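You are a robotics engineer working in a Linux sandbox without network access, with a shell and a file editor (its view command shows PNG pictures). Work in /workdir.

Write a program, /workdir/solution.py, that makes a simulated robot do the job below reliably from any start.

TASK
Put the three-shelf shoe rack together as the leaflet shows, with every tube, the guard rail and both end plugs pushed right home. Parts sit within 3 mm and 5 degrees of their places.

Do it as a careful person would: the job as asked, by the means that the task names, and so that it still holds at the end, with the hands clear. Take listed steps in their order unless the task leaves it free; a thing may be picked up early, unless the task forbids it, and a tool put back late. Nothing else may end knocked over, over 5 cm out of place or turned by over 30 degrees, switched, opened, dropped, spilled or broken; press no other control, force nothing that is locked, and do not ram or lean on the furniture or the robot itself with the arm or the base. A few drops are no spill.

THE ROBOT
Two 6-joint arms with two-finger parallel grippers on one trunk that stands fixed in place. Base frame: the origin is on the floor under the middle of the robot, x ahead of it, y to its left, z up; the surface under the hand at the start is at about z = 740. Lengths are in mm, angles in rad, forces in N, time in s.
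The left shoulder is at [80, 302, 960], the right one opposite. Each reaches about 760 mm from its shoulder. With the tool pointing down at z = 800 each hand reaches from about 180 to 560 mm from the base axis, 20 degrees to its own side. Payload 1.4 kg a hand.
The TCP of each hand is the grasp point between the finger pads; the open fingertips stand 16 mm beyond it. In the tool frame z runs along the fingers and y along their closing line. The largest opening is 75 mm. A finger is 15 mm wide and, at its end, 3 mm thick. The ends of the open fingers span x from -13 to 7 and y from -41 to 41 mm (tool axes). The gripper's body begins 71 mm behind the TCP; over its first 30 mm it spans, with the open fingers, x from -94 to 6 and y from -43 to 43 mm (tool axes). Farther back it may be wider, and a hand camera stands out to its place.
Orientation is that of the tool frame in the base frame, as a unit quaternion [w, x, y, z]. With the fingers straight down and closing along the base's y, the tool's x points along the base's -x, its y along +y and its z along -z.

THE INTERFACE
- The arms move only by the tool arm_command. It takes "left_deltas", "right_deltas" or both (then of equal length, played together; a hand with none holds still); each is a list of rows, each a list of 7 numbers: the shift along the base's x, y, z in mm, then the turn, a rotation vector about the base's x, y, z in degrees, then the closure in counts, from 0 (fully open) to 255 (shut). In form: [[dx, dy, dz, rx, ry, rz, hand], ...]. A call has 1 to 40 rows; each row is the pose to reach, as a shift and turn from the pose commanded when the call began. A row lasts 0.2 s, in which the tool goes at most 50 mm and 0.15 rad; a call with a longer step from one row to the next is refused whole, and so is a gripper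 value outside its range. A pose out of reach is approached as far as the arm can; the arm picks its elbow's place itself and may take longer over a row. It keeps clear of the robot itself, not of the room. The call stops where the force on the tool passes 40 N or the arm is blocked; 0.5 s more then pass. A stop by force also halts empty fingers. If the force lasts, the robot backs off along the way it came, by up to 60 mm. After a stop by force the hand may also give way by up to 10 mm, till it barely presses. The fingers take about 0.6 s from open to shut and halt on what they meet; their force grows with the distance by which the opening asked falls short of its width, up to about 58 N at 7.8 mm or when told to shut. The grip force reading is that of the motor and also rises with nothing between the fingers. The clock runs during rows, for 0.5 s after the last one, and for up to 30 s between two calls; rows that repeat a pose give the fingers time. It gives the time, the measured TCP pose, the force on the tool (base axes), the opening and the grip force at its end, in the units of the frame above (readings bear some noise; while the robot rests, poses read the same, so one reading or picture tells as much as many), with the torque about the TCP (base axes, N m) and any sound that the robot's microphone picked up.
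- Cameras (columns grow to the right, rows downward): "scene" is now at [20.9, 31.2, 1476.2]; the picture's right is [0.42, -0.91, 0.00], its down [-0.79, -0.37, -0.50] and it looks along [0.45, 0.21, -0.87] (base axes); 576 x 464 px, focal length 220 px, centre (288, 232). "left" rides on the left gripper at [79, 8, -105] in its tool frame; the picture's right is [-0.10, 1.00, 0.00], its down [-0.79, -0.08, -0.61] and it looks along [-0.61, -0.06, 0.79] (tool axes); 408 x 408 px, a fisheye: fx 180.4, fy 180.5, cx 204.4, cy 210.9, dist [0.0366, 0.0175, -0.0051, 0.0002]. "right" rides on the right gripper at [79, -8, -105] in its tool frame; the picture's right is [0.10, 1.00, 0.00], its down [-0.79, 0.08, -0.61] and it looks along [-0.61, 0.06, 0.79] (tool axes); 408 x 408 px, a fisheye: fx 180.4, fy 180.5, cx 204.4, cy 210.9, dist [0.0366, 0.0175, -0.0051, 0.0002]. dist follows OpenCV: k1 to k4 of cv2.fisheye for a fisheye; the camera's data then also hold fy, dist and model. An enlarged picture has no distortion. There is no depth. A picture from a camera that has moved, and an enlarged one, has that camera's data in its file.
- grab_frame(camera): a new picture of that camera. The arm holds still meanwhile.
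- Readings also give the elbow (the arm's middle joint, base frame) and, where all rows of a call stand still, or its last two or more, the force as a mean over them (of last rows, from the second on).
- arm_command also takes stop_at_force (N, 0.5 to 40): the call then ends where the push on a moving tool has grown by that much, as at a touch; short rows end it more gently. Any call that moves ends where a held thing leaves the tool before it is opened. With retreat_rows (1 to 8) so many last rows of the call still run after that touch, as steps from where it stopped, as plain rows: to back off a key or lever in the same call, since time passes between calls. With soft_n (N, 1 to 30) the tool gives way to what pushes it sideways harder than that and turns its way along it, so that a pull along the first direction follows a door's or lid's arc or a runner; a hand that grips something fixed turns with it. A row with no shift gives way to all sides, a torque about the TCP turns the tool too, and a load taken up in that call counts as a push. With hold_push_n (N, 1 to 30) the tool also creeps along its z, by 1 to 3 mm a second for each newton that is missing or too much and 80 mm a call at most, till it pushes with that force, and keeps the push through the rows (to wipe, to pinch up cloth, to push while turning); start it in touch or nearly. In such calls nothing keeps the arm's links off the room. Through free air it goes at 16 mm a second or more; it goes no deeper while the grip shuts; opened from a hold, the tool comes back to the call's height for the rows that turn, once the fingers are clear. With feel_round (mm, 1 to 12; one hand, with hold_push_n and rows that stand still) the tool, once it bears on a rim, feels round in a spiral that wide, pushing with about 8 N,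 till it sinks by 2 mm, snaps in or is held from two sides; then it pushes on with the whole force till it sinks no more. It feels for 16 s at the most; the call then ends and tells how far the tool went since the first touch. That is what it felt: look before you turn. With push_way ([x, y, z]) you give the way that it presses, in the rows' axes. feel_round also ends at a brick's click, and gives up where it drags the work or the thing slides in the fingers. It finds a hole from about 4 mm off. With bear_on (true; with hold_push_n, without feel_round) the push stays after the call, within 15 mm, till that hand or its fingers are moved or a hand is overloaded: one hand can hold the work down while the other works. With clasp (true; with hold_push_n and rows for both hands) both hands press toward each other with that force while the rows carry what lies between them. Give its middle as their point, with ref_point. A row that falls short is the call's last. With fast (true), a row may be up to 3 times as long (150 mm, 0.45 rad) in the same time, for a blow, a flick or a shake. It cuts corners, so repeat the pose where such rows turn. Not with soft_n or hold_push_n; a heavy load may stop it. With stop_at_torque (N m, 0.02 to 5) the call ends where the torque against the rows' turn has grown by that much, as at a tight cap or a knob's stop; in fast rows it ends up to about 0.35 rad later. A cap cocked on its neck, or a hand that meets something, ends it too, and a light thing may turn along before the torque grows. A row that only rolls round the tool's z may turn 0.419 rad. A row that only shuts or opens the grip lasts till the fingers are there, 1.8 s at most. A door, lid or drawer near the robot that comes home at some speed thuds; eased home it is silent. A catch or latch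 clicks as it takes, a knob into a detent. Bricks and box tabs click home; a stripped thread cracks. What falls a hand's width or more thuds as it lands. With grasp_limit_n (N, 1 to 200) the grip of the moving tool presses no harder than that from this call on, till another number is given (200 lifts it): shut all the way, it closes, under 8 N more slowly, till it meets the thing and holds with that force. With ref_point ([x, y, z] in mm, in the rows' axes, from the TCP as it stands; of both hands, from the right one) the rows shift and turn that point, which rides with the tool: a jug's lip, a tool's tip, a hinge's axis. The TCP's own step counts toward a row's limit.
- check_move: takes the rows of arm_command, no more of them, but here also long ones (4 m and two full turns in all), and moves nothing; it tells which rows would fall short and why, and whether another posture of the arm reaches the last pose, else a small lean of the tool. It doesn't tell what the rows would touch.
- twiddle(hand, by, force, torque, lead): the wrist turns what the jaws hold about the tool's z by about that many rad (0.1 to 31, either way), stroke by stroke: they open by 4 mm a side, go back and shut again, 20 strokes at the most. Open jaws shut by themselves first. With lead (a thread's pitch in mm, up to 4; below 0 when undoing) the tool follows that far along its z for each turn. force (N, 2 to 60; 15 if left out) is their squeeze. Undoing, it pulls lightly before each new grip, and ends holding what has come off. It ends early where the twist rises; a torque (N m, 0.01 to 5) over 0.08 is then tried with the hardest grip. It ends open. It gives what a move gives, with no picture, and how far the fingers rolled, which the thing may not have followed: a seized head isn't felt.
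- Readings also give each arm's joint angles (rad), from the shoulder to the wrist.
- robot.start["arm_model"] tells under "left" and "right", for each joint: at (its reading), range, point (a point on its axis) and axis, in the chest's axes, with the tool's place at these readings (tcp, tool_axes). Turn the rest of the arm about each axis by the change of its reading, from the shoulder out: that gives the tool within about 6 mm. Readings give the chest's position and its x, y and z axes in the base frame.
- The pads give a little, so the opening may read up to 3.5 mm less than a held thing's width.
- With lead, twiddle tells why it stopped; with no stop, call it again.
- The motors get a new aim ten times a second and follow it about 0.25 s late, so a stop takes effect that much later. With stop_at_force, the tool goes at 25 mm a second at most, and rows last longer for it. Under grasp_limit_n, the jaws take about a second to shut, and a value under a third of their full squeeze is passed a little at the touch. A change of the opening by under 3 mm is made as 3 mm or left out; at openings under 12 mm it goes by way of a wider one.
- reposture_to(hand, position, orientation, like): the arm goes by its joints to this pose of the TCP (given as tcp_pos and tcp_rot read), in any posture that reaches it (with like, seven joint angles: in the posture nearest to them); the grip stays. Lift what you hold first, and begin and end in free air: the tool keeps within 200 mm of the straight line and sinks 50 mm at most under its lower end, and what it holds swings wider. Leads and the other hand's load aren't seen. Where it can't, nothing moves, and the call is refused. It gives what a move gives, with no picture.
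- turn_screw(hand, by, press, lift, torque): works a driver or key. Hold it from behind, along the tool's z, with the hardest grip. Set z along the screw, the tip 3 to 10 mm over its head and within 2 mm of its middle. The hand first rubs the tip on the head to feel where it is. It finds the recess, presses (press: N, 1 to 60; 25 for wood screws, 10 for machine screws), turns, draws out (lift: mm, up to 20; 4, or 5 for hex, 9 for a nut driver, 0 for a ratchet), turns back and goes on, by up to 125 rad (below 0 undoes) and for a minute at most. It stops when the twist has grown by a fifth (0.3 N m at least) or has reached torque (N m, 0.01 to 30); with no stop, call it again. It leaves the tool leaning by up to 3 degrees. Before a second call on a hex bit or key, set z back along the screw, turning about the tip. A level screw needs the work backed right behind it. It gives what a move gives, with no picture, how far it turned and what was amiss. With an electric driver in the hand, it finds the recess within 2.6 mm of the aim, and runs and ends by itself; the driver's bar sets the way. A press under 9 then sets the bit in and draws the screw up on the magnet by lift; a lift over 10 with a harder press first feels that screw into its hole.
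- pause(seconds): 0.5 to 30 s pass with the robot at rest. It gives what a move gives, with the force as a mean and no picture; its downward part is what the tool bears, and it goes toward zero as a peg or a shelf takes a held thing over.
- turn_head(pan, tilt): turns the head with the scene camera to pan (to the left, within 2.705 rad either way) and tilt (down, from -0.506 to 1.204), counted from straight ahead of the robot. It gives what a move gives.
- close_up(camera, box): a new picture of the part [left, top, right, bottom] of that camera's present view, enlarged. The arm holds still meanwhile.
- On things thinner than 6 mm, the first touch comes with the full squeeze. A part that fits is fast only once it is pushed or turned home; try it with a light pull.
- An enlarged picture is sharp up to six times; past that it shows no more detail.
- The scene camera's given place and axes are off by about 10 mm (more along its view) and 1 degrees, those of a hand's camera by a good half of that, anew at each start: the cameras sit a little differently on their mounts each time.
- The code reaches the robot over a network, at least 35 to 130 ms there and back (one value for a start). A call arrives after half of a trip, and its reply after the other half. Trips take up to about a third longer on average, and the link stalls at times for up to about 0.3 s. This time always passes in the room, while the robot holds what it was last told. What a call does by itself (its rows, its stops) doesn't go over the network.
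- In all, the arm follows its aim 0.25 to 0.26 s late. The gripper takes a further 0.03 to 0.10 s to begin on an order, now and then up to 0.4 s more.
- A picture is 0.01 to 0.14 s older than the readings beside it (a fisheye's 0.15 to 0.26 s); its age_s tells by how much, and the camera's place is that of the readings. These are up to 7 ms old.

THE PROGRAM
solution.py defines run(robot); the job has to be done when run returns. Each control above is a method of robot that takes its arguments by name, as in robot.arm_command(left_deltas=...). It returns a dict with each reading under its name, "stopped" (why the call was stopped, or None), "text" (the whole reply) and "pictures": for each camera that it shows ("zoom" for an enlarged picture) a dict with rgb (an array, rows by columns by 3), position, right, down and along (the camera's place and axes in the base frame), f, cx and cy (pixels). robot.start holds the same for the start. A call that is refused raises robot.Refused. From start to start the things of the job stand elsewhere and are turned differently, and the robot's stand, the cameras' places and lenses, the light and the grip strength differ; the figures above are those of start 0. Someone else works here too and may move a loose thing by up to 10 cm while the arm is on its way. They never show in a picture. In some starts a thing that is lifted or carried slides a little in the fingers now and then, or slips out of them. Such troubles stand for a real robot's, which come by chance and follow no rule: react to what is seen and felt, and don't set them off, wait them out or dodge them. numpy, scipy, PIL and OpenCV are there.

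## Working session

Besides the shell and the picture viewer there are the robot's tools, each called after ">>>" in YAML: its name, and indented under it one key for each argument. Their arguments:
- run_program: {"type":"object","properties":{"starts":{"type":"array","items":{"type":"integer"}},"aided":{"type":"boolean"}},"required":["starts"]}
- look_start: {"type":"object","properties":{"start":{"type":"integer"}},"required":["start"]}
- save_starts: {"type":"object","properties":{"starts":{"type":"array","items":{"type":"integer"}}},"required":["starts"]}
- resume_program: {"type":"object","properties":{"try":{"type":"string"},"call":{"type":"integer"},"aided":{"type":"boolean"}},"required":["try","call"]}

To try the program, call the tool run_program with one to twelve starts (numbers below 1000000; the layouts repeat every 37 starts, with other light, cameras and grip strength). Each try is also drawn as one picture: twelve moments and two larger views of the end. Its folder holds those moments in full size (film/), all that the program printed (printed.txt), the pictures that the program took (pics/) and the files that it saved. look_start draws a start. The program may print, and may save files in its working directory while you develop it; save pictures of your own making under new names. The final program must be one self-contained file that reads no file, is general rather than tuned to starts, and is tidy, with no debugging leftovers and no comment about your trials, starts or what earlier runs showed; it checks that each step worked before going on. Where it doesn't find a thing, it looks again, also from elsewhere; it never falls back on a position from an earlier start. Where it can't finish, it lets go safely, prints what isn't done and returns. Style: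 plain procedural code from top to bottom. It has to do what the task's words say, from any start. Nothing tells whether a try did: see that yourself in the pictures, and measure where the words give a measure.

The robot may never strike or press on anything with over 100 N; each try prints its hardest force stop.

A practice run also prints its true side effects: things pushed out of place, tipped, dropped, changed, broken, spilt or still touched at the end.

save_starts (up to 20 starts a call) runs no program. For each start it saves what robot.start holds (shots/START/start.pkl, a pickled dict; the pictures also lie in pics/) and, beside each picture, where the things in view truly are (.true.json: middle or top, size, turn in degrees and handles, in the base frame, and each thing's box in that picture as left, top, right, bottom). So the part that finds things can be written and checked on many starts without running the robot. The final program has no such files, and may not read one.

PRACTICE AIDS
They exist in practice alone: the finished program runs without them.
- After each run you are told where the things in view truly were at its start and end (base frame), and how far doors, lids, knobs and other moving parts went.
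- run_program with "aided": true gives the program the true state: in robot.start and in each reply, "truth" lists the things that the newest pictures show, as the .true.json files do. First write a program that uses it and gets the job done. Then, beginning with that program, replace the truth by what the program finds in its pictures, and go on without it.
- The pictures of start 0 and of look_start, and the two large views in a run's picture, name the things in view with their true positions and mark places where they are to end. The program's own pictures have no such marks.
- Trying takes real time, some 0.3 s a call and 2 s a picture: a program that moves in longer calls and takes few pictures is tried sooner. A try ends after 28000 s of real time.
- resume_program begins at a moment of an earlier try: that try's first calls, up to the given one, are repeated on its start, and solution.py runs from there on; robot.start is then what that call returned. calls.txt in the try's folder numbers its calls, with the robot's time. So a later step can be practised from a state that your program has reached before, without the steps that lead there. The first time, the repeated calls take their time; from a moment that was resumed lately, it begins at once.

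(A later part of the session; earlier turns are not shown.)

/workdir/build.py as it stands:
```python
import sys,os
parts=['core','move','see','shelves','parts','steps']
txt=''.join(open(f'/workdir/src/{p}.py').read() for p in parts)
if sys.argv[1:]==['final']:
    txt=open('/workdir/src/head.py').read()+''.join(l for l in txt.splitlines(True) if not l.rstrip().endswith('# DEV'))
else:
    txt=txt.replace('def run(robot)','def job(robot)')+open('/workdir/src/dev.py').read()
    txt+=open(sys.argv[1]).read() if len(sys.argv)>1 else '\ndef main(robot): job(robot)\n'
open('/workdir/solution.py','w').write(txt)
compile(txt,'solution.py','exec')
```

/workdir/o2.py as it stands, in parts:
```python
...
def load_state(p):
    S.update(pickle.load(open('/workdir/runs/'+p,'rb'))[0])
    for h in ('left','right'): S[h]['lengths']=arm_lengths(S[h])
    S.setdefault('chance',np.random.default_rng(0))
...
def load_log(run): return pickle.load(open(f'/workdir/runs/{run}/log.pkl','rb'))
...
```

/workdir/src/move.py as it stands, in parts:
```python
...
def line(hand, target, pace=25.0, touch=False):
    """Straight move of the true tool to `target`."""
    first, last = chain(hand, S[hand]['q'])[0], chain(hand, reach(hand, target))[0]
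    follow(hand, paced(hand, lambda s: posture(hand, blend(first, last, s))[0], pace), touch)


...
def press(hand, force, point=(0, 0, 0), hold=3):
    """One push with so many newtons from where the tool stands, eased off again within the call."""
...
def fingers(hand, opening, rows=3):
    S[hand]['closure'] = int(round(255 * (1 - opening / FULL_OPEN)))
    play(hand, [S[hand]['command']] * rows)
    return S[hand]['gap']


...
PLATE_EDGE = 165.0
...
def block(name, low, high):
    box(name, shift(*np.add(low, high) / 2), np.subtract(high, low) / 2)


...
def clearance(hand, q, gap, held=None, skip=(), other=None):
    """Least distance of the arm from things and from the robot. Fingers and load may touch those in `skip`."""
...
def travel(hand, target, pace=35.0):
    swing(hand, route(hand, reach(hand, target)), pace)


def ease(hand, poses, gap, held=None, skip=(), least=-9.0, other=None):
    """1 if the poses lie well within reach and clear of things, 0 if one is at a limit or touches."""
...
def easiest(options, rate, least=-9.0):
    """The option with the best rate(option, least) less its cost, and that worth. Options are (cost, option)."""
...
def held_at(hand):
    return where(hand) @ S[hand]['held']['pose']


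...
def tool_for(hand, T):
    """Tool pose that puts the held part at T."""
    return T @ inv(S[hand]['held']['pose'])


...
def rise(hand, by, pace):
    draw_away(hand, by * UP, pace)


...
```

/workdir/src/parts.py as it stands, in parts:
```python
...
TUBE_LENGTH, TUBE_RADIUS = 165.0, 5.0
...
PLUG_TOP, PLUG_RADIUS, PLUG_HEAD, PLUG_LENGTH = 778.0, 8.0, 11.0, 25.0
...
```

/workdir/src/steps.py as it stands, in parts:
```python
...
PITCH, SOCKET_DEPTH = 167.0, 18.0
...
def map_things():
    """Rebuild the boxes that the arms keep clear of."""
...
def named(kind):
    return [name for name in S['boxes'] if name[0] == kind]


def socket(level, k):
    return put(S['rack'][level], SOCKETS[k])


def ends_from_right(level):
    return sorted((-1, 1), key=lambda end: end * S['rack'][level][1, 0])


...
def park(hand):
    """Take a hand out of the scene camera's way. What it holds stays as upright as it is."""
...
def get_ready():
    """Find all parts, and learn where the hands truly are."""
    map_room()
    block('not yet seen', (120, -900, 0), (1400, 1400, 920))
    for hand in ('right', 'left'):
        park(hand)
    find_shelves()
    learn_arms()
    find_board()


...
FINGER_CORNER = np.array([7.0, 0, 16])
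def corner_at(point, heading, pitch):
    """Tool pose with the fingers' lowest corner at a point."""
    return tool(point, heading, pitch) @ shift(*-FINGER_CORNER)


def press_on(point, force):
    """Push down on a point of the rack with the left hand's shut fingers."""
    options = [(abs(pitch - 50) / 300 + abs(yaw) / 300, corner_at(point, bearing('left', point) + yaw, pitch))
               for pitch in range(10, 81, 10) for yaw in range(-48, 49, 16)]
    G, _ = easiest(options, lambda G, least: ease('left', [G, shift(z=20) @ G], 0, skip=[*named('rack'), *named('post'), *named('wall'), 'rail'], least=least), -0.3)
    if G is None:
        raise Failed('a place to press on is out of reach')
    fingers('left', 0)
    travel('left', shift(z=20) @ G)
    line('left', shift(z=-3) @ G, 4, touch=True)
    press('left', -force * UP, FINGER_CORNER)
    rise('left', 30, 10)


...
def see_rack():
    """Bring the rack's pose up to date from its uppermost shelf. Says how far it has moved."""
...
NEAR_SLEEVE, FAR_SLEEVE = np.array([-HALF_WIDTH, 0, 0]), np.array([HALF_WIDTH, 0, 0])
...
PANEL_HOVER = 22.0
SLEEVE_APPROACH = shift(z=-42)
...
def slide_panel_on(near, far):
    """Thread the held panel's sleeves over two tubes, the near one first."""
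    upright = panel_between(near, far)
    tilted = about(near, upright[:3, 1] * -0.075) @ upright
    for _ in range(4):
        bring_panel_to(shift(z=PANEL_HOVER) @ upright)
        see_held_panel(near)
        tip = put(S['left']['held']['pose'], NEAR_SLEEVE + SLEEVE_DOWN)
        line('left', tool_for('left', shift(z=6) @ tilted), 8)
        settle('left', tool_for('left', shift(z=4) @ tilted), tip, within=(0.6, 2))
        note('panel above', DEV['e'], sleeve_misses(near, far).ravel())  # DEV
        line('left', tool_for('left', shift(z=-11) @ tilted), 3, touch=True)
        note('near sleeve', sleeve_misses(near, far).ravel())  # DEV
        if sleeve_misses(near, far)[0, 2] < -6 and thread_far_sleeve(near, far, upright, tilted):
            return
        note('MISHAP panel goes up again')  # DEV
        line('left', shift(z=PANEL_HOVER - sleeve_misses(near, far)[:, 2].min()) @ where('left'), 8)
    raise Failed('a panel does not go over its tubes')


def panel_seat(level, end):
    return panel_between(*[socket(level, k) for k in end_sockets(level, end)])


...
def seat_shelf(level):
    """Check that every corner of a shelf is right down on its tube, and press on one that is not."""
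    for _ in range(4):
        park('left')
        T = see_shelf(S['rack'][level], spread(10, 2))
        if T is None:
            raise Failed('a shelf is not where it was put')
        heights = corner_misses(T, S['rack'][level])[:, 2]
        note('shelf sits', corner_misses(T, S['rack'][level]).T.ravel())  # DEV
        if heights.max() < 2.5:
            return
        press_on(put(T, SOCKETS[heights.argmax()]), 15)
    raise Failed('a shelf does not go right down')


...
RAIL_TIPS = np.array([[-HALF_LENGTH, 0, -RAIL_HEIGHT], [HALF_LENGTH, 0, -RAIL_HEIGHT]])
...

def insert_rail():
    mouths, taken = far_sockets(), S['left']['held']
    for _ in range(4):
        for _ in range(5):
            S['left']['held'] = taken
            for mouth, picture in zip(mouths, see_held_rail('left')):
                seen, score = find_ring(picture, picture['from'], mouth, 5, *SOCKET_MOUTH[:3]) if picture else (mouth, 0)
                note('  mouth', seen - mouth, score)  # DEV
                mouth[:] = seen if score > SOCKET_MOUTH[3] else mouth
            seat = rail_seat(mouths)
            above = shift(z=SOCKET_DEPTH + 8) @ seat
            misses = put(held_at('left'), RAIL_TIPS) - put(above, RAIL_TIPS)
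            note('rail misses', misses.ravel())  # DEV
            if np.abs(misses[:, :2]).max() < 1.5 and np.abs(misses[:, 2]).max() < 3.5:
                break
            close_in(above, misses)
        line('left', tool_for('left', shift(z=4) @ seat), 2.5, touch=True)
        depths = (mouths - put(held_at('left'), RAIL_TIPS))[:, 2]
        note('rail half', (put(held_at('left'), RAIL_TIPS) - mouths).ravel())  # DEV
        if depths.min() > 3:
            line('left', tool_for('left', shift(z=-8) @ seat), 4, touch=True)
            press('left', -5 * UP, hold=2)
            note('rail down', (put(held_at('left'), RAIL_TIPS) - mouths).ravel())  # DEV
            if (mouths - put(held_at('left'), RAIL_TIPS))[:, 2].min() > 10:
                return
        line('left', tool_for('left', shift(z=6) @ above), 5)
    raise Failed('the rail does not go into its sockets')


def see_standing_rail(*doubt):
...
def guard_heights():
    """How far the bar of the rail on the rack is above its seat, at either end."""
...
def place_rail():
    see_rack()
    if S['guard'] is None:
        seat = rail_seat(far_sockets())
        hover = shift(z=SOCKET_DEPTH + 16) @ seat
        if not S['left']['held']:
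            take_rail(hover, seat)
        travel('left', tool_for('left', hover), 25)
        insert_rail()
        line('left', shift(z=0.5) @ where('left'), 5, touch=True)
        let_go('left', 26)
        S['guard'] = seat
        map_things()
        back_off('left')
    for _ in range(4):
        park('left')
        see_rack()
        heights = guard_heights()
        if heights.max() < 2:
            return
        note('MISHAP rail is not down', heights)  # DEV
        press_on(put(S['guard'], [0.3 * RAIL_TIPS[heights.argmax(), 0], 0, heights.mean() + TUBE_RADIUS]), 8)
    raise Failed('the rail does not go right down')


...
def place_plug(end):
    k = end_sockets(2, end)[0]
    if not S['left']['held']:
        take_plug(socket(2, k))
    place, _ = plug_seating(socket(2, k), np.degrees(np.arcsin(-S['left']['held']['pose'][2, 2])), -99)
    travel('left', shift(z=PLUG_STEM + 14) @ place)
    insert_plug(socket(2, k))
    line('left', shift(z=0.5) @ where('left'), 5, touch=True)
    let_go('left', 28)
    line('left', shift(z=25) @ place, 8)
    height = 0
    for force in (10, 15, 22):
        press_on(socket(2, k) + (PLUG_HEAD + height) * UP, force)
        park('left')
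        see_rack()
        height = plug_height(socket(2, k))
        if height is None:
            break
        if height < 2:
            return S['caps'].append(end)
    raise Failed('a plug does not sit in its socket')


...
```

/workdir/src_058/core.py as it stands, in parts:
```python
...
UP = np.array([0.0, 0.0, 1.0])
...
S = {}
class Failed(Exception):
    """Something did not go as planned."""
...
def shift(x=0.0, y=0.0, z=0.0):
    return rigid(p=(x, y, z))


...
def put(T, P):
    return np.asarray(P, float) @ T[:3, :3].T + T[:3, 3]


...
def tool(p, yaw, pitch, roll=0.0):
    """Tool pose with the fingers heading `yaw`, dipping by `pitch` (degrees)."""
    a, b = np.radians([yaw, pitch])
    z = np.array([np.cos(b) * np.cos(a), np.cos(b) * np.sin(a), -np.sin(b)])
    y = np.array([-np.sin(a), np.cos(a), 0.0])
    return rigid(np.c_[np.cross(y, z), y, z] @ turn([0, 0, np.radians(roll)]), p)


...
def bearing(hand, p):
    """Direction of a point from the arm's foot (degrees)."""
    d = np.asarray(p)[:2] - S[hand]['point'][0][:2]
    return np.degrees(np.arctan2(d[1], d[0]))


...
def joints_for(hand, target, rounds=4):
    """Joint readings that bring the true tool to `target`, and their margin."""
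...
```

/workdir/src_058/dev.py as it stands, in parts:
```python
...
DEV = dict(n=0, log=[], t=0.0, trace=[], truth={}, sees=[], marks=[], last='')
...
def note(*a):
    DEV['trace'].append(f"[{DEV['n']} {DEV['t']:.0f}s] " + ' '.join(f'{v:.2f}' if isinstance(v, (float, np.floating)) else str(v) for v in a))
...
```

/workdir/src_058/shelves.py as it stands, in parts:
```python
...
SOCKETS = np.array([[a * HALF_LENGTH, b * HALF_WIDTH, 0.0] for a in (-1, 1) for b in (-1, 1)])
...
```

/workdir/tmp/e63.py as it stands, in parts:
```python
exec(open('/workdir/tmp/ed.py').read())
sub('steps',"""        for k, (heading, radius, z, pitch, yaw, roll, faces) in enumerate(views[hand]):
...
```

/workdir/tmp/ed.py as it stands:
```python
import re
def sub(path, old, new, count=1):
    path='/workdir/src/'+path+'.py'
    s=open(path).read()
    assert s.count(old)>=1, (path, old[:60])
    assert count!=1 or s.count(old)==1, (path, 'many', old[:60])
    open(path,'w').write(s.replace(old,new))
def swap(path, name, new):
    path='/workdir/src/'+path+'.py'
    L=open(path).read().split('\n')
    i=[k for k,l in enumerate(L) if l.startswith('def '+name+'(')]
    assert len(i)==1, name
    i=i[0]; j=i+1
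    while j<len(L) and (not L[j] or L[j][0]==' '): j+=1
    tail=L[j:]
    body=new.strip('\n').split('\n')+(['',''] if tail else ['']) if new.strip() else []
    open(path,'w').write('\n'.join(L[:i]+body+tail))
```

```bash
cd /workdir && awk -F'[][ ]' '$2>=375 && $2<=440' runs/060_start195/trace.txt | cut -c1-260; echo ======; awk -F'[][ ]' '$2>=500 && $2<=535' runs/060_start203/trace.txt | cut -c1-260; echo =====;  awk -F'[][ ]' '$2>=432 && $2<=448' runs/060_start200/trace.txt | cut -c1-260; cat o2.py | head -40
```

```text
[376 683s]   deeper [ -0.47   0.7  -20.  ]
[380 693s]   missed by left [0.05 1.04 4.04] [0.43 0.01 0.23]
[381 693s] see_shelf 84 [568.1  313.05 945.    -0.     0.   -90.5 ]
[382 693s] post scene mouth 1.00 s0|scene sides 1.6 s7 turn [-0.15 -0.18 -0.  ] moved [0.46 0.43 0.  ] sd [0.4 0.4 0. ]
[383 693s] post scene mouth 1.00 s0|scene sides 1.9 s2 turn [0.04 0.03 0.  ] moved [-0.36  0.49 -0.  ] sd [0.5 0.4 0. ]
[384 693s] post scene mouth 1.00 s0|scene sides 1.7 s6 turn [-0.22 -0.03 -0.  ] moved [0.79 0.21 0.  ] sd [0.4 0.2 0. ]
[385 693s] post scene mouth 1.00 s1|scene sides 1.8 s7 turn [ 0.02 -0.    0.  ] moved [-1.6  -0.45 -0.  ] sd [0.5 0.2 0. ]
[385 693s] CHECK upper_tubes at call 385 real 966
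[386 693s] post scene mouth 1.00 s0|scene sides 1.7 s1 turn [0.05 0.01 0.  ] moved [ 1.11 -0.12  0.  ] sd [0.4 0.2 0. ]
[387 693s] post scene mouth 1.00 s1|scene sides 1.8 s3 turn [0.04 0.   0.  ] moved [-1.61 -0.48 -0.  ] sd [0.5 0.2 0. ]
[387 693s] plan panel 0 30.00 -11.00 [-116.44    0.45  -11.62] 0.31
[388 693s] standing scene mouth 0.88 s0|scene mouth 0.72 s1|scene sides 2.3 s4 turn [-0.27  0.02  0.07] moved [-0.9  -0.62 -0.11] sd [0.4 0.3 0.5]
[391 702s] there left sides 2.1 s1|left end 3.0 s0 turn [ 0.63 -0.39 -0.  ] moved [ 0.11  0.39 -0.  ] sd [1.3 0.4 0.4]
[398 717s] show panel [ -3.89 -29.53   0.     0.     0.    -0.26] 0.95
[402 725s] panel sight 1.00 [1.74 1.79 0.  ]|left sides 1.9 s1|left end 4.1 s0|scene sides 2.3 s5|scene end 3.6 s0|left edge 0.71 1.8 s0 turn [-0.1  -0.37  0.36] moved [ 1.22 -0.04  1.42] sd [1.2 0.4 0.9] moved [1.22 1.41 2.88] sd [1.2 0.9 3.6]
[403 727s] panel above [-0.19 -0.06 -0.59] [-1.18  0.08  4.49  0.87  1.79 22.51]
[404 730s] near sleeve [-2.62  0.7  -9.62 -0.59 -0.74  8.28]
[405 730s] twist left edge 0.72 0.5 s0 turn [0.   0.   0.13] moved [0.01 0.5  0.  ] sd [0.2 0.8 0.4]
[406 733s] panel down 0 0 [ -1.44   0.94 -18.69   1.3   -0.36 -17.73]
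[407 733s] twist left edge 0.74 0.2 s0 turn [0.   0.   0.06] moved [ 0.    0.25 -0.  ] sd [0.2 0.8 0.4]
[408 736s] panel seated [1.94 0.9  1.17 1.93 0.74 3.11]
[412 748s] see_shelf 87 [569.08 312.89 945.    -0.     0.   -90.45]
[413 748s]   rims [0.92 1.  ]
[413 748s] wall scene end 3.5 s0|scene sides 2.2 s1 turn [ 0.   -0.02  0.01] moved [ 0.07 -0.03  0.79] sd [0.7 0.5 1.2] moved [ 0.07 -0.01  0.88] sd [0.7 0.6 1.1]
[414 748s] post scene mouth 1.00 s0|scene sides 1.6 s1 turn [0.04 0.05 0.  ] moved [0.68 0.02 0.  ] sd [0.4 0.4 0. ]
[415 748s] post scene mouth 1.00 s0|scene sides 1.9 s2 turn [-0.07 -0.05 -0.  ] moved [-0.87  0.38 -0.  ] sd [0.5 0.4 0. ]
[415 748s] MISHAP no panel is found that can be brought to the rack
[416 748s] see_shelf 87 [569.08 312.89 945.    -0.     0.   -90.45]
[417 748s] search 0.93 [525. -57.] 0.00
[417 748s] search 0.48 [565. 315.] -90.00
[418 748s] see_shelf 123 [526.1  -56.46 778.     0.     0.     0.06]
[419 748s] post scene mouth 1.00 s0|scene sides 1.6 s1 turn [0.04 0.05 0.  ] moved [0.67 0.02 0.  ] sd [0.4 0.4 0. ]
[420 748s] post scene mouth 1.00 s0|scene sides 1.9 s1 turn [-0.06 -0.05 -0.  ] moved [-0.89  0.39 -0.  ] sd [0.5 0.4 0. ]
[421 748s] post scene mouth 1.00 s0|scene sides 1.4 s4 turn [-0.13 -0.02 -0.  ] moved [-0.45  0.11 -0.  ] sd [0.4 0.2 0. ]
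[422 748s] post scene mouth 1.00 s0|scene sides 1.1 s4 turn [ 0.02  0.   -0.  ] moved [-1.02  0.32 -0.  ] sd [0.5 0.2 0. ]
[422 748s] tubes []
[426 748s] panels [1.88]
[427 748s] post scene mouth 1.00 s0|scene sides 1.6 s1 turn [0.04 0.05 0.  ] moved [0.68 0.02 0.  ] sd [0.4 0.4 0. ]
[428 748s] post scene mouth 1.00 s0|scene sides 1.9 s3 turn [-0.07 -0.05 -0.  ] moved [-0.86  0.38 -0.  ] sd [0.5 0.4 0. ]
[428 748s] plan panel 0 20.00 -15.00 [-117.5     0.91  -11.72] -0.45
[429 748s] standing scene mouth 0.85 s0|scene mouth 0.70 s0|scene sides 2.1 s4 turn [-0.33 -0.01  0.22] moved [-0.56 -0.35 -0.02] sd [0.4 0.3 0.5]
[432 761s] there left sides 2.1 s1|left end 3.7 s0 turn [ 0.63 -0.47 -0.  ] moved [ 0.19  0.25 -0.38] sd [1.3 0.5 0.5]
[439 774s] show panel [0. 0. 0. 0. 0. 0.] 1.00
[439 774s]   tight route [0, 0, 0, 0, 0] 12 46 1692 [50.67 21.96]
======
[502 963s] held rail scene sides 2.7 s2|scene sides 1.8 s3|scene end 3.2 s0|scene sides 2.6 s1|scene sides 1.7 s9|scene end 1.5 s1 turn [-0.62 -0.16  0.92] moved [ 5.54  0.05 -2.93] sd [0.4 2.5 1.2] moved [-1.29  0.04 -1.73] sd [0.4 0.6 0.4]
[502 963s]   mouth [-0.57 -0.59  0.  ] 0.69
[502 963s]   mouth [-0.92 -0.1   0.  ] 0.76
[502 963s] rail misses [ 5.6   0.29  6.84 -0.94  0.27  6.71]
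[505 965s] held rail scene sides 2.7 s4|scene sides 1.9 s4|scene end 3.2 s1|scene sides 2.6 s1|scene sides 1.7 s9|scene end 1.4 s1 turn [-0.67 -0.18  0.83] moved [ 5.79  0.36 -2.68] sd [0.4 2.5 1.2] moved [-0.3   0.44 -1.38] sd [0.4 0.6 0.4]
[505 965s]   mouth [0.39 0.64 0.  ] 0.70
[505 965s]   mouth [ 0.21 -0.03  0.  ] 0.77
[505 965s] rail misses [ 1.04 -0.81  0.4   1.64 -0.82  1.42]
[508 967s] held rail scene sides 2.7 s2|scene sides 1.9 s4|scene end 3.2 s0|scene sides 2.6 s1|scene sides 1.7 s13|scene end 1.4 s1 turn [-0.93 -0.15  0.76] moved [ 5.18 -0.04 -2.43] sd [0.4 2.5 1.3] moved [-0.42  0.04 -1.32] sd [0.4 0.6 0.4]
[508 967s]   mouth [ 0.  -0.5  0. ] 0.73
[508 967s]   mouth [-0.09  0.08  0.  ] 0.75
[508 967s] rail misses [ 0.14 -1.16 -0.03  0.85 -1.17 -1.04]
[509 971s] rail half [ 1.11  2.11 -4.7   1.65  1.71 -3.84]
[511 976s] rail down [  2.49  -0.91  -4.93   1.61  -1.4  -14.32]
[512 979s]   missed by left [  1.38   0.17 -20.51] [-1.11  2.77  0.25]
[514 979s] held rail scene sides 2.0 s2|scene sides 1.4 s4|scene end 1.4 s97 NO|scene sides 2.5 s2|scene sides 1.7 s9|scene end 3.1 s0 turn [-0.14  0.47  0.19] moved [ 0.35 -0.64 -0.48] sd [0.4 2.4 1.1] moved [-1.3  -0.71 -3.81] sd [0.4 0.6 0.4]
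[514 979s]   mouth [-0.81  1.9   0.  ] 0.32
[514 979s]   mouth [-2.12 -1.78  0.  ] 0.35
[514 979s] rail misses [ -5.26  -1.81  -8.39  -2.89  -2.02 -21.28]
[515 981s]   missed by left [-0.95 -0.35  3.9 ] [-0.2  -0.04  0.09]
[517 981s] held rail scene sides 2.6 s2|scene sides 1.4 s7|scene end 1.7 s62 NO|scene sides 2.6 s1|scene sides 1.7 s2|scene end 3.7 s0 turn [0.11 0.34 0.54] moved [ 1.95  0.03 -0.55] sd [0.3 2.4 1.2] moved [-2.02  0.05 -3.04] sd [0.3 0.5 0.4]
[517 981s]   mouth [ 0.73 -0.98  0.  ] 0.09
[517 981s]   mouth [-4.55  0.13  0.  ] 0.31
[517 981s] rail misses [ 0.44 -0.55  4.84 -1.59 -0.54  3.94]
[520 983s] held rail scene sides 2.7 s2|scene sides 1.4 s2|scene end 1.6 s73 NO|scene sides 2.6 s1|scene sides 1.7 s2|scene end 3.6 s0 turn [-0.05  0.49  0.38] moved [ 1.59 -0.13 -0.11] sd [0.3 2.3 1.2] moved [-1.15 -0.11 -3.75] sd [0.3 0.5 0.4]
[520 983s]   mouth [ 1.87 -0.94  0.  ] 0.13
[520 983s]   mouth [4.78 0.18 0.  ] 0.35
[520 983s] rail misses [ 0.92 -0.61  4.65  0.43 -0.61  3.06]
[523 985s] held rail scene sides 2.6 s2|scene sides 1.5 s4|scene end 1.8 s88 NO|scene sides 2.6 s1|scene sides 1.7 s2|scene end 3.5 s0 turn [-0.07  0.48  0.35] moved [ 1.28 -0.47  0.01] sd [0.3 2.4 1.2] moved [-1.29 -0.42 -3.53] sd [0.3 0.6 0.4]
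[523 985s]   mouth [0.09 1.97 0.  ] 0.16
[523 985s]   mouth [ 4.4  -1.23  0.  ] 0.32
[523 985s] rail misses [-1.04 -1.1   1.98  1.25 -1.11  2.22]
[524 988s] rail half [ 2.6   2.28 -3.52  2.44  1.84  3.39]
[525 991s]   missed by left [ 0.66 -0.    9.97] [ 1.28 -2.3  -0.25]
[527 991s] held rail scene sides 2.7 s2|scene sides 2.0 s4|scene end 3.3 s0|scene sides 2.7 s1|scene sides 1.6 s1|scene end 4.0 s0 turn [-0.47  0.02  0.53] moved [ 2.5   0.4  -1.38] sd [0.3 2.3 1.3] moved [-1.42  0.44 -1.69] sd [0.3 0.5 0.3]
[527 991s]   mouth [0.14 1.37 0.  ] 0.74
[527 991s]   mouth [-0.61  1.05  0.  ] 0.80
[527 991s] rail misses [ 3.61  1.93 10.27  3.4   1.74 23.11]
[530 993s] held rail scene sides 2.7 s1|scene sides 1.8 s4|scene end 3.2 s1|scene sides 2.6 s1|scene sides 1.6 s12|scene end 3.4 s0 turn [-0.49 -0.06  0.47] moved [ 2.04 -0.08 -1.51] sd [0.4 2.4 1.2] moved [-1.39 -0.06 -1.07] sd [0.4 0.6 0.4]
[530 993s]   mouth [0.07 0.06 0.  ] 0.75
[530 993s]   mouth [ 0.1  -0.09  0.  ] 0.80
[530 993s] rail misses [-1.03 -0.91  2.15 -1.37 -0.91  3.44]
[531 997s] rail half [ 0.07 -0.56 -3.94 -0.18 -0.48 -3.68]
[533 1003s] rail down [  1.11   0.56 -20.54   1.01   0.64 -18.55]
=====
[435 842s] see_shelf 51 [ 334.05 -214.77  947.61   -0.95    0.3   -93.07]
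[435 842s] held shelf [-1.29 -2.33 -0.34 -0.   -0.36 -0.1 ]
[440 858s] taking [-0.68  0.51 -1.36]
[443 864s]   missed by right [11.64  9.07  1.28] [ 1.94 -2.5  -0.06]
[444 868s]   missed by right [-10.52  -6.74   0.53] [-0.81  2.21 -1.07]
[444 868s]   tight route [0, 0, 0, 0] 30 182 1788 [22.71 30.58]
[447 882s] see_shelf 92 [ 557.12  291.36 1162.05    0.51   -0.27  -90.25]
[447 882s] held shelf [ 0.41  0.25 -0.23 -0.05  0.34  0.08]
[447 882s] shelf misses [-0.06 -0.06  1.09  1.09 -2.01 -1.4  -2.02 -1.4  25.64 27.62 24.48 26.46]
# offline access to the program's functions
import sys,os,pickle
src=''.join(open(f'/workdir/src/{p}.py').read() for p in ['core','move','see','shelves','parts','steps'] if os.path.exists(f'/workdir/src/{p}.py'))
exec(src.replace('def run(robot)','def job(robot)')); exec(open('/workdir/src/dev.py').read())
from PIL import Image
def load_state(p):
    S.update(pickle.load(open('/workdir/runs/'+p,'rb'))[0])
    for h in ('left','right'): S[h]['lengths']=arm_lengths(S[h])
    S.setdefault('chance',np.random.default_rng(0))
def tile(ims,cols,out='/workdir/tmp/a.png'):
    h=max(i.shape[0] for i in ims);w=max(i.shape[1] for i in ims)
    M=np.zeros((h*((len(ims)+cols-1)//cols),w*cols,3),np.uint8)
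    for k,i in enumerate(ims):
        if i.ndim==2: i=np.dstack([i]*3)
        M[k//cols*h:k//cols*h+i.shape[0],k%cols*w:k%cols*w+i.shape[1]]=np.clip(i,0,255)
    Image.fromarray(M).save(out)
import json,glob
def pics(run):
    """pictures of a run, in order, with call number n, C (camera-from-table), tool poses"""
    log=pickle.load(open(f'/workdir/runs/{run}/log.pkl','rb'))
    es=[e for e in log if 'pic' in e]
    fs=sorted(glob.glob(f'/workdir/runs/{run}/pics/*.png'),key=lambda f:int(os.path.basename(f).split('_')[0]))
    fs=[f for f in fs if not os.path.basename(f).startswith('000')]
    fs=fs[len(fs)-len(es):]
    out=[]
    for e,f in zip(es,fs):
        p=dict(e['pic']);p['rgb']=np.array(Image.open(f).convert('RGB'));p['n']=e['n'];p['C']=p['from']=e.get('C');p['tool']=e.get('tool');p['file']=f;p['truth']=e.get('truth');out.append(p)
    return out
def load_log(run): return pickle.load(open(f'/workdir/runs/{run}/log.pkl','rb'))
def mark(p,P,im=None,col=(0,255,0),r=2,C=None):
    im=p['rgb'].copy() if im is None else im
    for u in pixels(p,put(p['C'] if C is None else C,np.reshape(P,(-1,3)))):
        if np.abs(u).max()<5000: cv2.circle(im,tuple(int(round(v*16-8)) for v in u),int(r*16),col,1,cv2.LINE_AA,4)
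    return im
def outline(p,T,z0,z1,r,im,col=(0,255,0),C=None):
    C=p['C'] if C is None else C
    X=C@T;e=inv(X)[:3,3];side=unit(np.cross([0,0,1],e))
    for s in (-1,1): mark(p,put(T,np.linspace([0,0,z0],[0,0,z1],14)+s*r*side),im,col,0.5,C)
    a=np.linspace(0,6.28,16)
    for z in (z0,z1): mark(p,put(T,np.c_[r*np.cos(a),r*np.sin(a),a*0+z]),im,col,0.5,C)
```

```bash
cd /workdir && cat tmp/i1.py tmp/j1.py; python3 tmp/i1.py 060_start203 507 508 513 514 516 517 526 527; for d in runs/04[489]_* runs/05[48]_* runs/060*; do if grep -q "rail down" $d/trace.txt; then echo -n "$(basename $d | cut -c10-): "; grep "rail down" $d/trace.txt | tail -1| awk '{gsub(/[\[\]]/," "); printf "%.1f/%.1f; ", $5, $8}'; fi; done
```

```text
exec(open('/workdir/o2.py').read())
run=sys.argv[1]; ns=list(map(int,sys.argv[2:]))
P={p['n']:p for p in pics(run)}
ims=[]
for n in ns:
    if n in P:
        im=P[n]['rgb']; s=420/max(im.shape[:2]); im=cv2.resize(im,None,fx=s,fy=s,interpolation=cv2.INTER_AREA)
        cv2.putText(im,f"{n} {P[n]['eye']}",(3,14),0,0.5,(0,255,0)); ims.append(im)
tile(ims,4)
exec(open('/workdir/o2.py').read())
L=load_log(sys.argv[1])
for e in L:
    if int(sys.argv[2])<=e['n']<=int(sys.argv[3]) and 'r' in e:
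        r=e['r']; print(e['n'],e['name'],r['t'],r['left_tcp_pos'],np.round(r['left_joint angles'],3),r['left_contact_force'],r['left_finger_gap'],'cmd0',e['cmd0']['left'][:3,3],'row',np.round(list(e['rows'].values())[0],1) if e['rows'] else None, r['stopped'])
75: 4.5/1.7; 76: 3.4/3.4; 79: 1.7/3.5; 81: 2.4/0.7; 83: -0.5/-1.4; 86: 2.3/2.6; 87: 1.5/1.0; 88: 2.6/2.1; 91: 0.2/0.5; 93: 2.9/1.8; 20: 1.6/-0.6; 21: 0.8/2.0; 22: 3.8/-0.2; 24: 1.9/0.9; 26: 0.2/0.5; 28: 0.0/0.2; 25: 1.3/2.0; 27: 2.6/1.1; 29: 1.8/-0.6; 30: 1.1/1.1; 31: 0.6/1.3; 33: 3.9/1.4; 34: 1.6/0.5; 36: 1.6/2.1; 32: 1.2/0.6; 8: 2.5/0.6; 101: 1.0/-1.3; 118: 1.0/1.1; 45: 2.8/3.7; 60: 4.7/4.0; 68: 2.1/-0.3; 72: 3.3/1.5; 74: 2.6/0.9; 77: 3.7/4.2; 78: 3.5/0.9; 194: 1.8/1.4; 195: 2.8/1.6; 197: 2.2/1.4; 199: 1.9/-1.1; 200: 1.7/0.6; 201: 3.4/2.6; 202: 1.8/3.1; 203: 1.1/1.0; 205: 1.9/0.6; 
```

View /workdir/tmp/a.png

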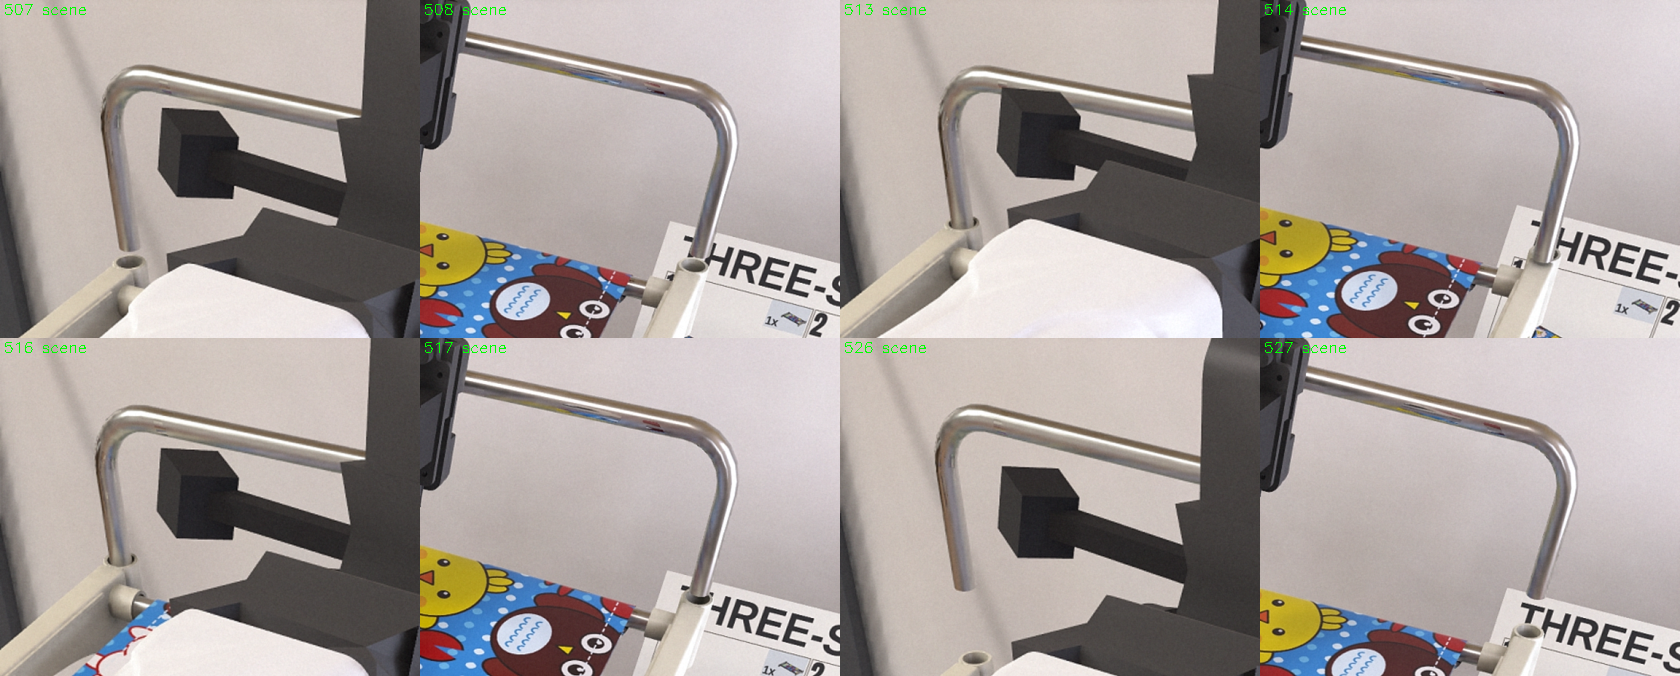

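```bash
cd /workdir && cat > tmp/e64.py <<'EOF'
exec(open('/workdir/tmp/ed.py').read())
sub('steps',"block('not yet seen', (120, -900, 0), (1400, 1400, 920))","block('not yet seen', (PLATE_EDGE, -900, 0), (1400, 1400, 920))")
sub('steps',"""        depths = (mouths - put(held_at('left'), RAIL_TIPS))[:, 2]
        note('rail half', (put(held_at('left'), RAIL_TIPS) - mouths).ravel())  # DEV
        if depths.min() > 3:
            line('left', tool_for('left', shift(z=-8) @ seat), 4, touch=True)
            press('left', -5 * UP, hold=2)
            note('rail down', (put(held_at('left'), RAIL_TIPS) - mouths).ravel())  # DEV
            if (mouths - put(held_at('left'), RAIL_TIPS))[:, 2].min() > 10:
                return
        line('left', tool_for('left', shift(z=6) @ above), 5)
""","""        note('rail half', (put(held_at('left'), RAIL_TIPS) - mouths).ravel())  # DEV
        if least_leg_depth(mouths) > 3:
            line('left', tool_for('left', shift(z=-8) @ seat), 4, touch=True)
            for force in (5, 9):
                press('left', -force * UP, hold=2)
                note('rail down', (put(held_at('left'), RAIL_TIPS) - mouths).ravel())  # DEV
                if least_leg_depth(mouths) > 13:
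                    break
            return
        line('left', tool_for('left', shift(z=6) @ above), 5)
""")
sub('steps',"""def insert_rail():
""","""def least_leg_depth(mouths):
    return (mouths - put(held_at('left'), RAIL_TIPS))[:, 2].min()


def insert_rail():
    \"\"\"Bring both legs of the held rail into the far sockets and push it down. Once in, it is not lifted: it would take the shelf along.\"\"\"
""")
swap('steps','press_on','''
def press_on(points, force):
    """Push down with the left hand's shut fingers on the first of some points of the rack that they reach well."""
    skip = [*named('rack'), *named('post'), *named('wall'), 'rail']
    options = [(n / 8 + abs(pitch - 50) / 300 + abs(yaw) / 300, corner_at(point, bearing('left', point) + yaw, pitch))
               for n, point in enumerate(points) for pitch in range(10, 81, 10) for yaw in range(-48, 49, 16)]
    G, _ = easiest(options, lambda G, least: ease('left', [G, shift(z=20) @ G], 0, skip=skip, least=least), -0.3)
    if G is None:
        raise Failed('a place to press on is out of reach')
    note('press on', G[:3, 3], force, _)  # DEV
    fingers('left', 0)
    travel('left', shift(z=20) @ G)
    line('left', shift(z=-3) @ G, 4, touch=True)
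    press('left', -force * UP, FINGER_CORNER)
    rise('left', 30, 10)
''')
sub('steps',"press_on(put(T, SOCKETS[heights.argmax()]), 15)","press_on([put(T, SOCKETS[heights.argmax()])], 15)")
sub('steps',"press_on(socket(2, k) + (PLUG_HEAD + height) * UP, force)","press_on([socket(2, k) + (PLUG_HEAD + height) * UP], force)")
sub('steps',"""    for _ in range(4):
        park('left')
        see_rack()
        heights = guard_heights()
""","""    for force in (9, 12, 15, 15):
        park('left')
        see_rack()
        heights = guard_heights()
""")
sub('steps',"""        press_on(put(S['guard'], [0.3 * RAIL_TIPS[heights.argmax(), 0], 0, heights.mean() + TUBE_RADIUS]), 8)
""","""        high = RAIL_TIPS[heights.argmax(), 0]
        press_on(put(S['guard'], [[share * high, 0, heights.max() + TUBE_RADIUS] for share in (0.7, 0.5, 0.3)]), force)
""")
EOF
python3 tmp/e64.py && python3 build.py && cat > tmp/k1.py <<'EOF'
exec(open('/workdir/o2.py').read())
load_state('060_start195/upper_tubes.pkl')
print([T[:3,3] for T in S['panels']], S['rack'][0][:3,3])
S['panels']=S['panels'][1:]; S['walls'].append((1,ends_from_right(1)[0])); map_things()
end=ends_from_right(1)[1]; seat=panel_seat(1,end); print(seat[:3,3])
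hover = shift(z=TUBE_LENGTH - SOCKET_DEPTH + PANEL_HOVER) @ seat
T=S['panels'][0]
def why(G,gap,skip):
    q,m=joints_for('left',G,2); c=clearance('left',q,gap,None,skip)
    return f"m{m/0.12:5.2f} c{c/18:5.2f} {str(S['nearest']):28s}"
for depth in (13,35,50):
  for pitch in (15,20,25,30,35,40):
    for yaw in (0,-11,-15):
        G=tool(NEAR_SLEEVE - depth * UP, yaw, pitch) @ shift(z=yaw / 4)
        a=ease('left', [hover @ G, seat @ G, seat @ G @ shift(z=-45)], 26, skip=named('post'));b=ease('left', [T @ G, T @ G @ SLEEVE_APPROACH, shift(z=38) @ T @ G], 22, skip=named('panel'))
        if min(a,b)>-1.2: print(depth,pitch,yaw,f'{a:5.2f} {b:5.2f}','| hover',why(hover@G,26,named('post')),'| pick',why(T@G,22,named('panel')),'| appr',why(T@G@SLEEVE_APPROACH,22,named('panel')))
EOF
python3 tmp/k1.py; grep -h "plan panel" runs/060*/trace.txt runs/058*/trace.txt | awk '{printf "%s/%s/%s ", $6,$7,$NF; if (NR%4==0) print ""}'
```

```text
[array([351.03, 473.63, 873.  ]), array([387.83, 473.23, 873.  ])] [568.1  313.05 778.  ]
[ 569.92  524.44 1067.  ]
13 15 -15  1.00 -0.67 | hover m 3.07 c 7.37 (('post', 1, 0), np.int64(17)) | pick m 2.24 c-0.18 (('rack', 1), np.int64(10))  | appr m-0.67 c 1.03 (('rack', 1), np.int64(10)) 
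13 20 -11  1.00 -0.84 | hover m 2.12 c 7.88 (('post', 1, 0), np.int64(17)) | pick m 2.28 c-0.84 (('rack', 1), np.int64(10))  | appr m-0.20 c 0.03 (('rack', 1), np.int64(10)) 
13 20 -15  1.00 -0.32 | hover m 1.36 c 7.92 (('post', 1, 0), np.int64(17)) | pick m 2.93 c-0.32 (('rack', 1), np.int64(10))  | appr m 0.93 c 0.58 (('rack', 1), np.int64(10)) 
13 25 -11  0.46 -0.74 | hover m 0.46 c 8.41 (('post', 1, 0), np.int64(17)) | pick m 3.25 c-0.74 (('rack', 1), np.int64(10))  | appr m 1.09 c-0.03 (('rack', 1), np.int64(10)) 
13 25 -15 -0.31 -0.05 | hover m-0.31 c 8.45 (('post', 1, 0), np.int64(17)) | pick m 3.64 c-0.05 (('rack', 1), np.int64(10))  | appr m 2.16 c 0.66 (('rack', 1), np.int64(10)) 
13 30 -11 -1.17 -0.19 | hover m-1.17 c 8.77 (('post', 1, 0), np.int64(17)) | pick m 3.98 c-0.19 (('rack', 1), np.int64(10))  | appr m 2.13 c 0.57 (('rack', 1), np.int64(10)) 
35 15 -15  1.00 -0.68 | hover m 4.20 c 6.80 (('post', 1, 0), np.int64(17)) | pick m 2.24 c-0.52 ('board', np.int64(17))      | appr m-0.68 c 0.08 ('board', np.int64(17))     
35 20 -11  1.00 -0.84 | hover m 3.53 c 7.24 (('post', 1, 0), np.int64(17)) | pick m 2.28 c-0.84 (('rack', 1), np.int64(10))  | appr m-0.21 c 0.03 (('rack', 1), np.int64(10)) 
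35 20 -15  1.00 -0.38 | hover m 2.78 c 7.29 (('post', 1, 0), np.int64(17)) | pick m 2.93 c-0.38 (('rack', 1), np.int64(10))  | appr m 0.92 c 0.57 (('rack', 1), np.int64(10)) 
35 25 -11  1.00 -1.04 | hover m 1.93 c 7.72 (('post', 1, 0), np.int64(17)) | pick m 3.24 c-1.04 (('rack', 1), np.int64(10))  | appr m 1.08 c-0.33 (('rack', 1), np.int64(10)) 
35 25 -15  1.00 -0.53 | hover m 1.18 c 7.76 (('post', 1, 0), np.int64(17)) | pick m 3.64 c-0.53 (('rack', 1), np.int64(10))  | appr m 2.15 c 0.25 (('rack', 1), np.int64(10)) 
35 30 -11  0.35 -1.03 | hover m 0.35 c 8.18 (('post', 1, 0), np.int64(17)) | pick m 3.98 c-1.03 (('rack', 1), np.int64(10))  | appr m 2.13 c-0.27 (('rack', 1), np.int64(10)) 
35 30 -15 -0.38 -0.40 | hover m-0.38 c 8.21 (('post', 1, 0), np.int64(17)) | pick m 4.37 c-0.40 (('rack', 1), np.int64(10))  | appr m 3.13 c 0.40 (('rack', 1), np.int64(10)) 
35 35 -11 -1.19 -0.63 | hover m-1.19 c 8.50 (('post', 1, 0), np.int64(17)) | pick m 4.57 c-0.63 (('rack', 1), np.int64(10))  | appr m 3.00 c 0.31 (('rack', 1), np.int64(10)) 
50 20 -11  1.00 -0.84 | hover m 4.44 c 6.89 (('post', 1, 0), np.int64(17)) | pick m 2.27 c-0.84 (('rack', 1), np.int64(10))  | appr m-0.21 c 0.03 (('rack', 1), np.int64(10)) 
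50 20 -15  1.00 -0.69 | hover m 3.70 c 6.93 (('post', 1, 0), np.int64(17)) | pick m 2.93 c-0.69 ('board', np.int64(17))      | appr m 0.92 c 0.10 ('board', np.int64(17))     
50 25 -11  1.00 -1.04 | hover m 2.89 c 7.32 (('post', 1, 0), np.int64(17)) | pick m 3.24 c-1.04 (('rack', 1), np.int64(10))  | appr m 1.08 c-0.33 (('rack', 1), np.int64(10)) 
50 25 -15  1.00 -0.54 | hover m 2.14 c 7.36 (('post', 1, 0), np.int64(17)) | pick m 3.64 c-0.54 (('rack', 1), np.int64(10))  | appr m 2.15 c 0.23 (('rack', 1), np.int64(10)) 
50 30 -11  1.00 -1.20 | hover m 1.35 c 7.73 (('post', 1, 0), np.int64(17)) | pick m 3.97 c-1.20 (('rack', 1), np.int64(10))  | appr m 2.13 c-0.59 (('rack', 1), np.int64(10)) 
50 30 -15  0.63 -0.69 | hover m 0.63 c 7.78 (('post', 1, 0), np.int64(17)) | pick m 4.37 c-0.69 (('rack', 1), np.int64(10))  | appr m 3.12 c 0.05 (('rack', 1), np.int64(10)) 
50 35 -11 -0.16 -1.18 | hover m-0.16 c 8.14 (('post', 1, 0), np.int64(17)) | pick m 4.57 c-1.18 (('rack', 1), np.int64(10))  | appr m 3.00 c-0.32 (('rack', 1), np.int64(10)) 
50 35 -15 -0.83 -0.61 | hover m-0.83 c 7.99 (('post', 1, 0), np.int64(11)) | pick m 5.11 c-0.61 (('rack', 1), np.int64(10))  | appr m 3.92 c 0.32 (('rack', 1), np.int64(10)) 
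65.00/-11.00/0.76 50.00/0.00/0.95 35.00/-11.00/0.19 25.00/-15.00/-0.29 
65.00/-11.00/0.79 50.00/0.00/0.95 30.00/-11.00/0.31 20.00/-15.00/-0.45 
55.00/-11.00/0.48 50.00/0.00/0.95 25.00/-15.00/0.29 25.00/-11.00/0.18 
65.00/-15.00/0.75 50.00/0.00/0.95 30.00/-15.00/0.77 30.00/-6.00/0.48 
65.00/-6.00/0.84 50.00/0.00/0.95 30.00/-15.00/0.66 35.00/-6.00/0.39 
65.00/-6.00/0.84 50.00/0.00/0.95 35.00/-15.00/0.73 40.00/-6.00/0.08 
65.00/-6.00/0.84 50.00/0.00/0.95 30.00/-15.00/0.42 35.00/-6.00/0.53 
60.00/-11.00/0.73 50.00/0.00/0.95 30.00/-11.00/0.21 20.00/-15.00/-0.39 
65.00/-6.00/0.84 50.00/0.00/0.95 30.00/-15.00/0.40 30.00/-11.00/0.32 
55.00/-6.00/0.19 50.00/0.00/0.95 20.00/-15.00/0.73 25.00/-6.00/0.33 
60.00/-15.00/0.57 50.00/0.00/0.95 30.00/-15.00/0.21 30.00/-11.00/0.14 
65.00/0.00/0.86 50.00/0.00/0.95 35.00/-11.00/0.82 40.00/-6.00/0.59 
65.00/-6.00/0.84 55.00/0.00/0.93 40.00/-11.00/0.79 40.00/-11.00/0.07 
65.00/-6.00/0.84 50.00/0.00/0.95 35.00/-11.00/0.77 35.00/-11.00/0.18 
65.00/-6.00/0.84 55.00/0.00/0.93 40.00/-11.00/0.79 40.00/-11.00/0.04 
60.00/-11.00/0.65 50.00/0.00/0.95 30.00/-11.00/0.35 20.00/-15.00/-0.33 
65.00/-6.00/0.84 50.00/0.00/0.95 30.00/-15.00/0.40 35.00/-6.00/0.39 
65.00/-6.00/0.84 50.00/0.00/0.95 30.00/-15.00/0.65 35.00/-6.00/0.40 
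```

```bash
cd /workdir && python3 - <<'EOF'
exec(open('/workdir/o2.py').read())
for e in load_log('060_start200'):
    if 436<=e['n']<=445 and 'r' in e:
        r=e['r']; print(e['n'],list(e['rows']),r['t'],'R',r['right_tcp_pos'],r['right_contact_force'],r['right_torque'],r['right_finger_gap'],'L',r['left_tcp_pos'],r['left_contact_force'],r['left_finger_gap'],np.round(list(e['rows'].values())[0],1))
EOF
grep "meeting\|push shelf" runs/060_start200/trace.txt; grep -c "missed by right" runs/060*/trace.txt
```

```text
436 ['left_deltas'] 851.9 R [431.6, 6.5, 944.6] [-3.1, -0.7, -1.6] [0.33, -0.13, -0.02] 12.2 L [280.3, 0.1, 979.6] [-1.7, 1.2, -0.8] 29.1 [ 290.  -755.   -59.9    2.8   -7.4 -103.5  160. ]
437 ['left_deltas'] 853.1 R [431.6, 6.5, 944.6] [-1.9, -0.9, -1.5] [0.33, -0.12, 0.03] 12.2 L [280.3, 0.1, 979.7] [-1.7, 1.3, 0.0] 29.1 [  0.   0.   0.   0.   0.   0. 160.]
438 ['left_deltas'] 855.6 R [431.7, 6.5, 944.7] [-1.2, -1.1, -1.3] [0.32, -0.12, 0.01] 12.2 L [290.5, -2.9, 947.3] [-0.3, -0.5, 0.7] 29.1 [  8.7  -0.8 -36.1   0.3  -0.   -0.3 160. ]
439 ['left_deltas'] 857.2 R [431.7, 6.5, 944.7] [-2.3, -1.4, -1.3] [0.31, -0.15, 0.02] 12.2 L [290.6, -2.3, 946.3] [0.2, -0.5, 0.2] 29.1 [  0.7   0.2   3.   -0.6  -0.2  -0.2 160. ]
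440 ['left_deltas'] 858.5 R [431.8, 6.5, 944.7] [-2.5, -0.7, -1.8] [0.33, -0.09, -0.01] 12.2 L [290.9, -2.2, 946.3] [-0.7, -1.4, 0.5] 29.1 [  0.1   0.7  -1.1  -0.    0.    0.  160. ]
441 ['left_deltas'] 860.1 R [432.1, 5.7, 944.6] [-1.5, -0.7, -2.4] [0.11, -0.1, -0.06] 12.2 L [291.4, -1.9, 946.0] [0.0, -2.0, 1.2] 12.2 [  0.   0.   0.   0.   0.   0. 255.]
442 ['right_deltas'] 861.3 R [430.5, 3.8, 944.7] [-0.9, 0.3, -1.6] [0.03, -0.03, 0.02] 28.2 L [288.7, 3.8, 941.1] [0.0, -0.2, 0.1] 12.2 [  0.   0.   0.   0.   0.   0. 160.]
443 ['right_deltas'] 863.6 R [433.0, 13.8, 985.2] [0.7, 0.2, -0.1] [0.11, -0.19, 0.01] 28.2 L [288.6, 4.3, 940.8] [0.0, -0.3, 0.1] 12.2 [ -7.5   6.7  38.5   1.1  -0.2  -0.2 160. ]
444 ['right_deltas'] 868.5 R [247.0, -298.5, 1136.1] [0.5, 0.1, 1.2] [0.01, 0.02, -0.02] 28.2 L [288.6, 4.8, 940.6] [-0.7, -0.7, -0.7] 12.2 [-175.1 -305.8  152.7   -4.4  -43.     1.8  160. ]
445 ['left_deltas'] 878.2 R [247.0, -298.6, 1135.8] [0.0, 1.4, 0.6] [0.05, 0.0, 0.0] 28.2 L [388.4, 288.4, 1197.2] [-0.4, -1.3, -2.0] 12.2 [103.  285.7 258.4  -2.7   6.3   2.  255. ]
[422 796s] meeting [-211.4   70.    -7. ] [-211.4  -70.    -7. ] [280.   0. 940.] -93.00 0.58
[465 908s] meeting [-125.    0.    0.] [0. 0. 0.] [340.   0. 980.] 80.00 0.97
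runs/060_start194/trace.txt:0
runs/060_start195/trace.txt:2
runs/060_start196/trace.txt:0
runs/060_start197/trace.txt:3
runs/060_start198/trace.txt:0
runs/060_start199/trace.txt:0
runs/060_start200/trace.txt:2
runs/060_start201/trace.txt:0
runs/060_start202/trace.txt:2
runs/060_start203/trace.txt:2
runs/060_start204/trace.txt:0
runs/060_start205/trace.txt:1
```

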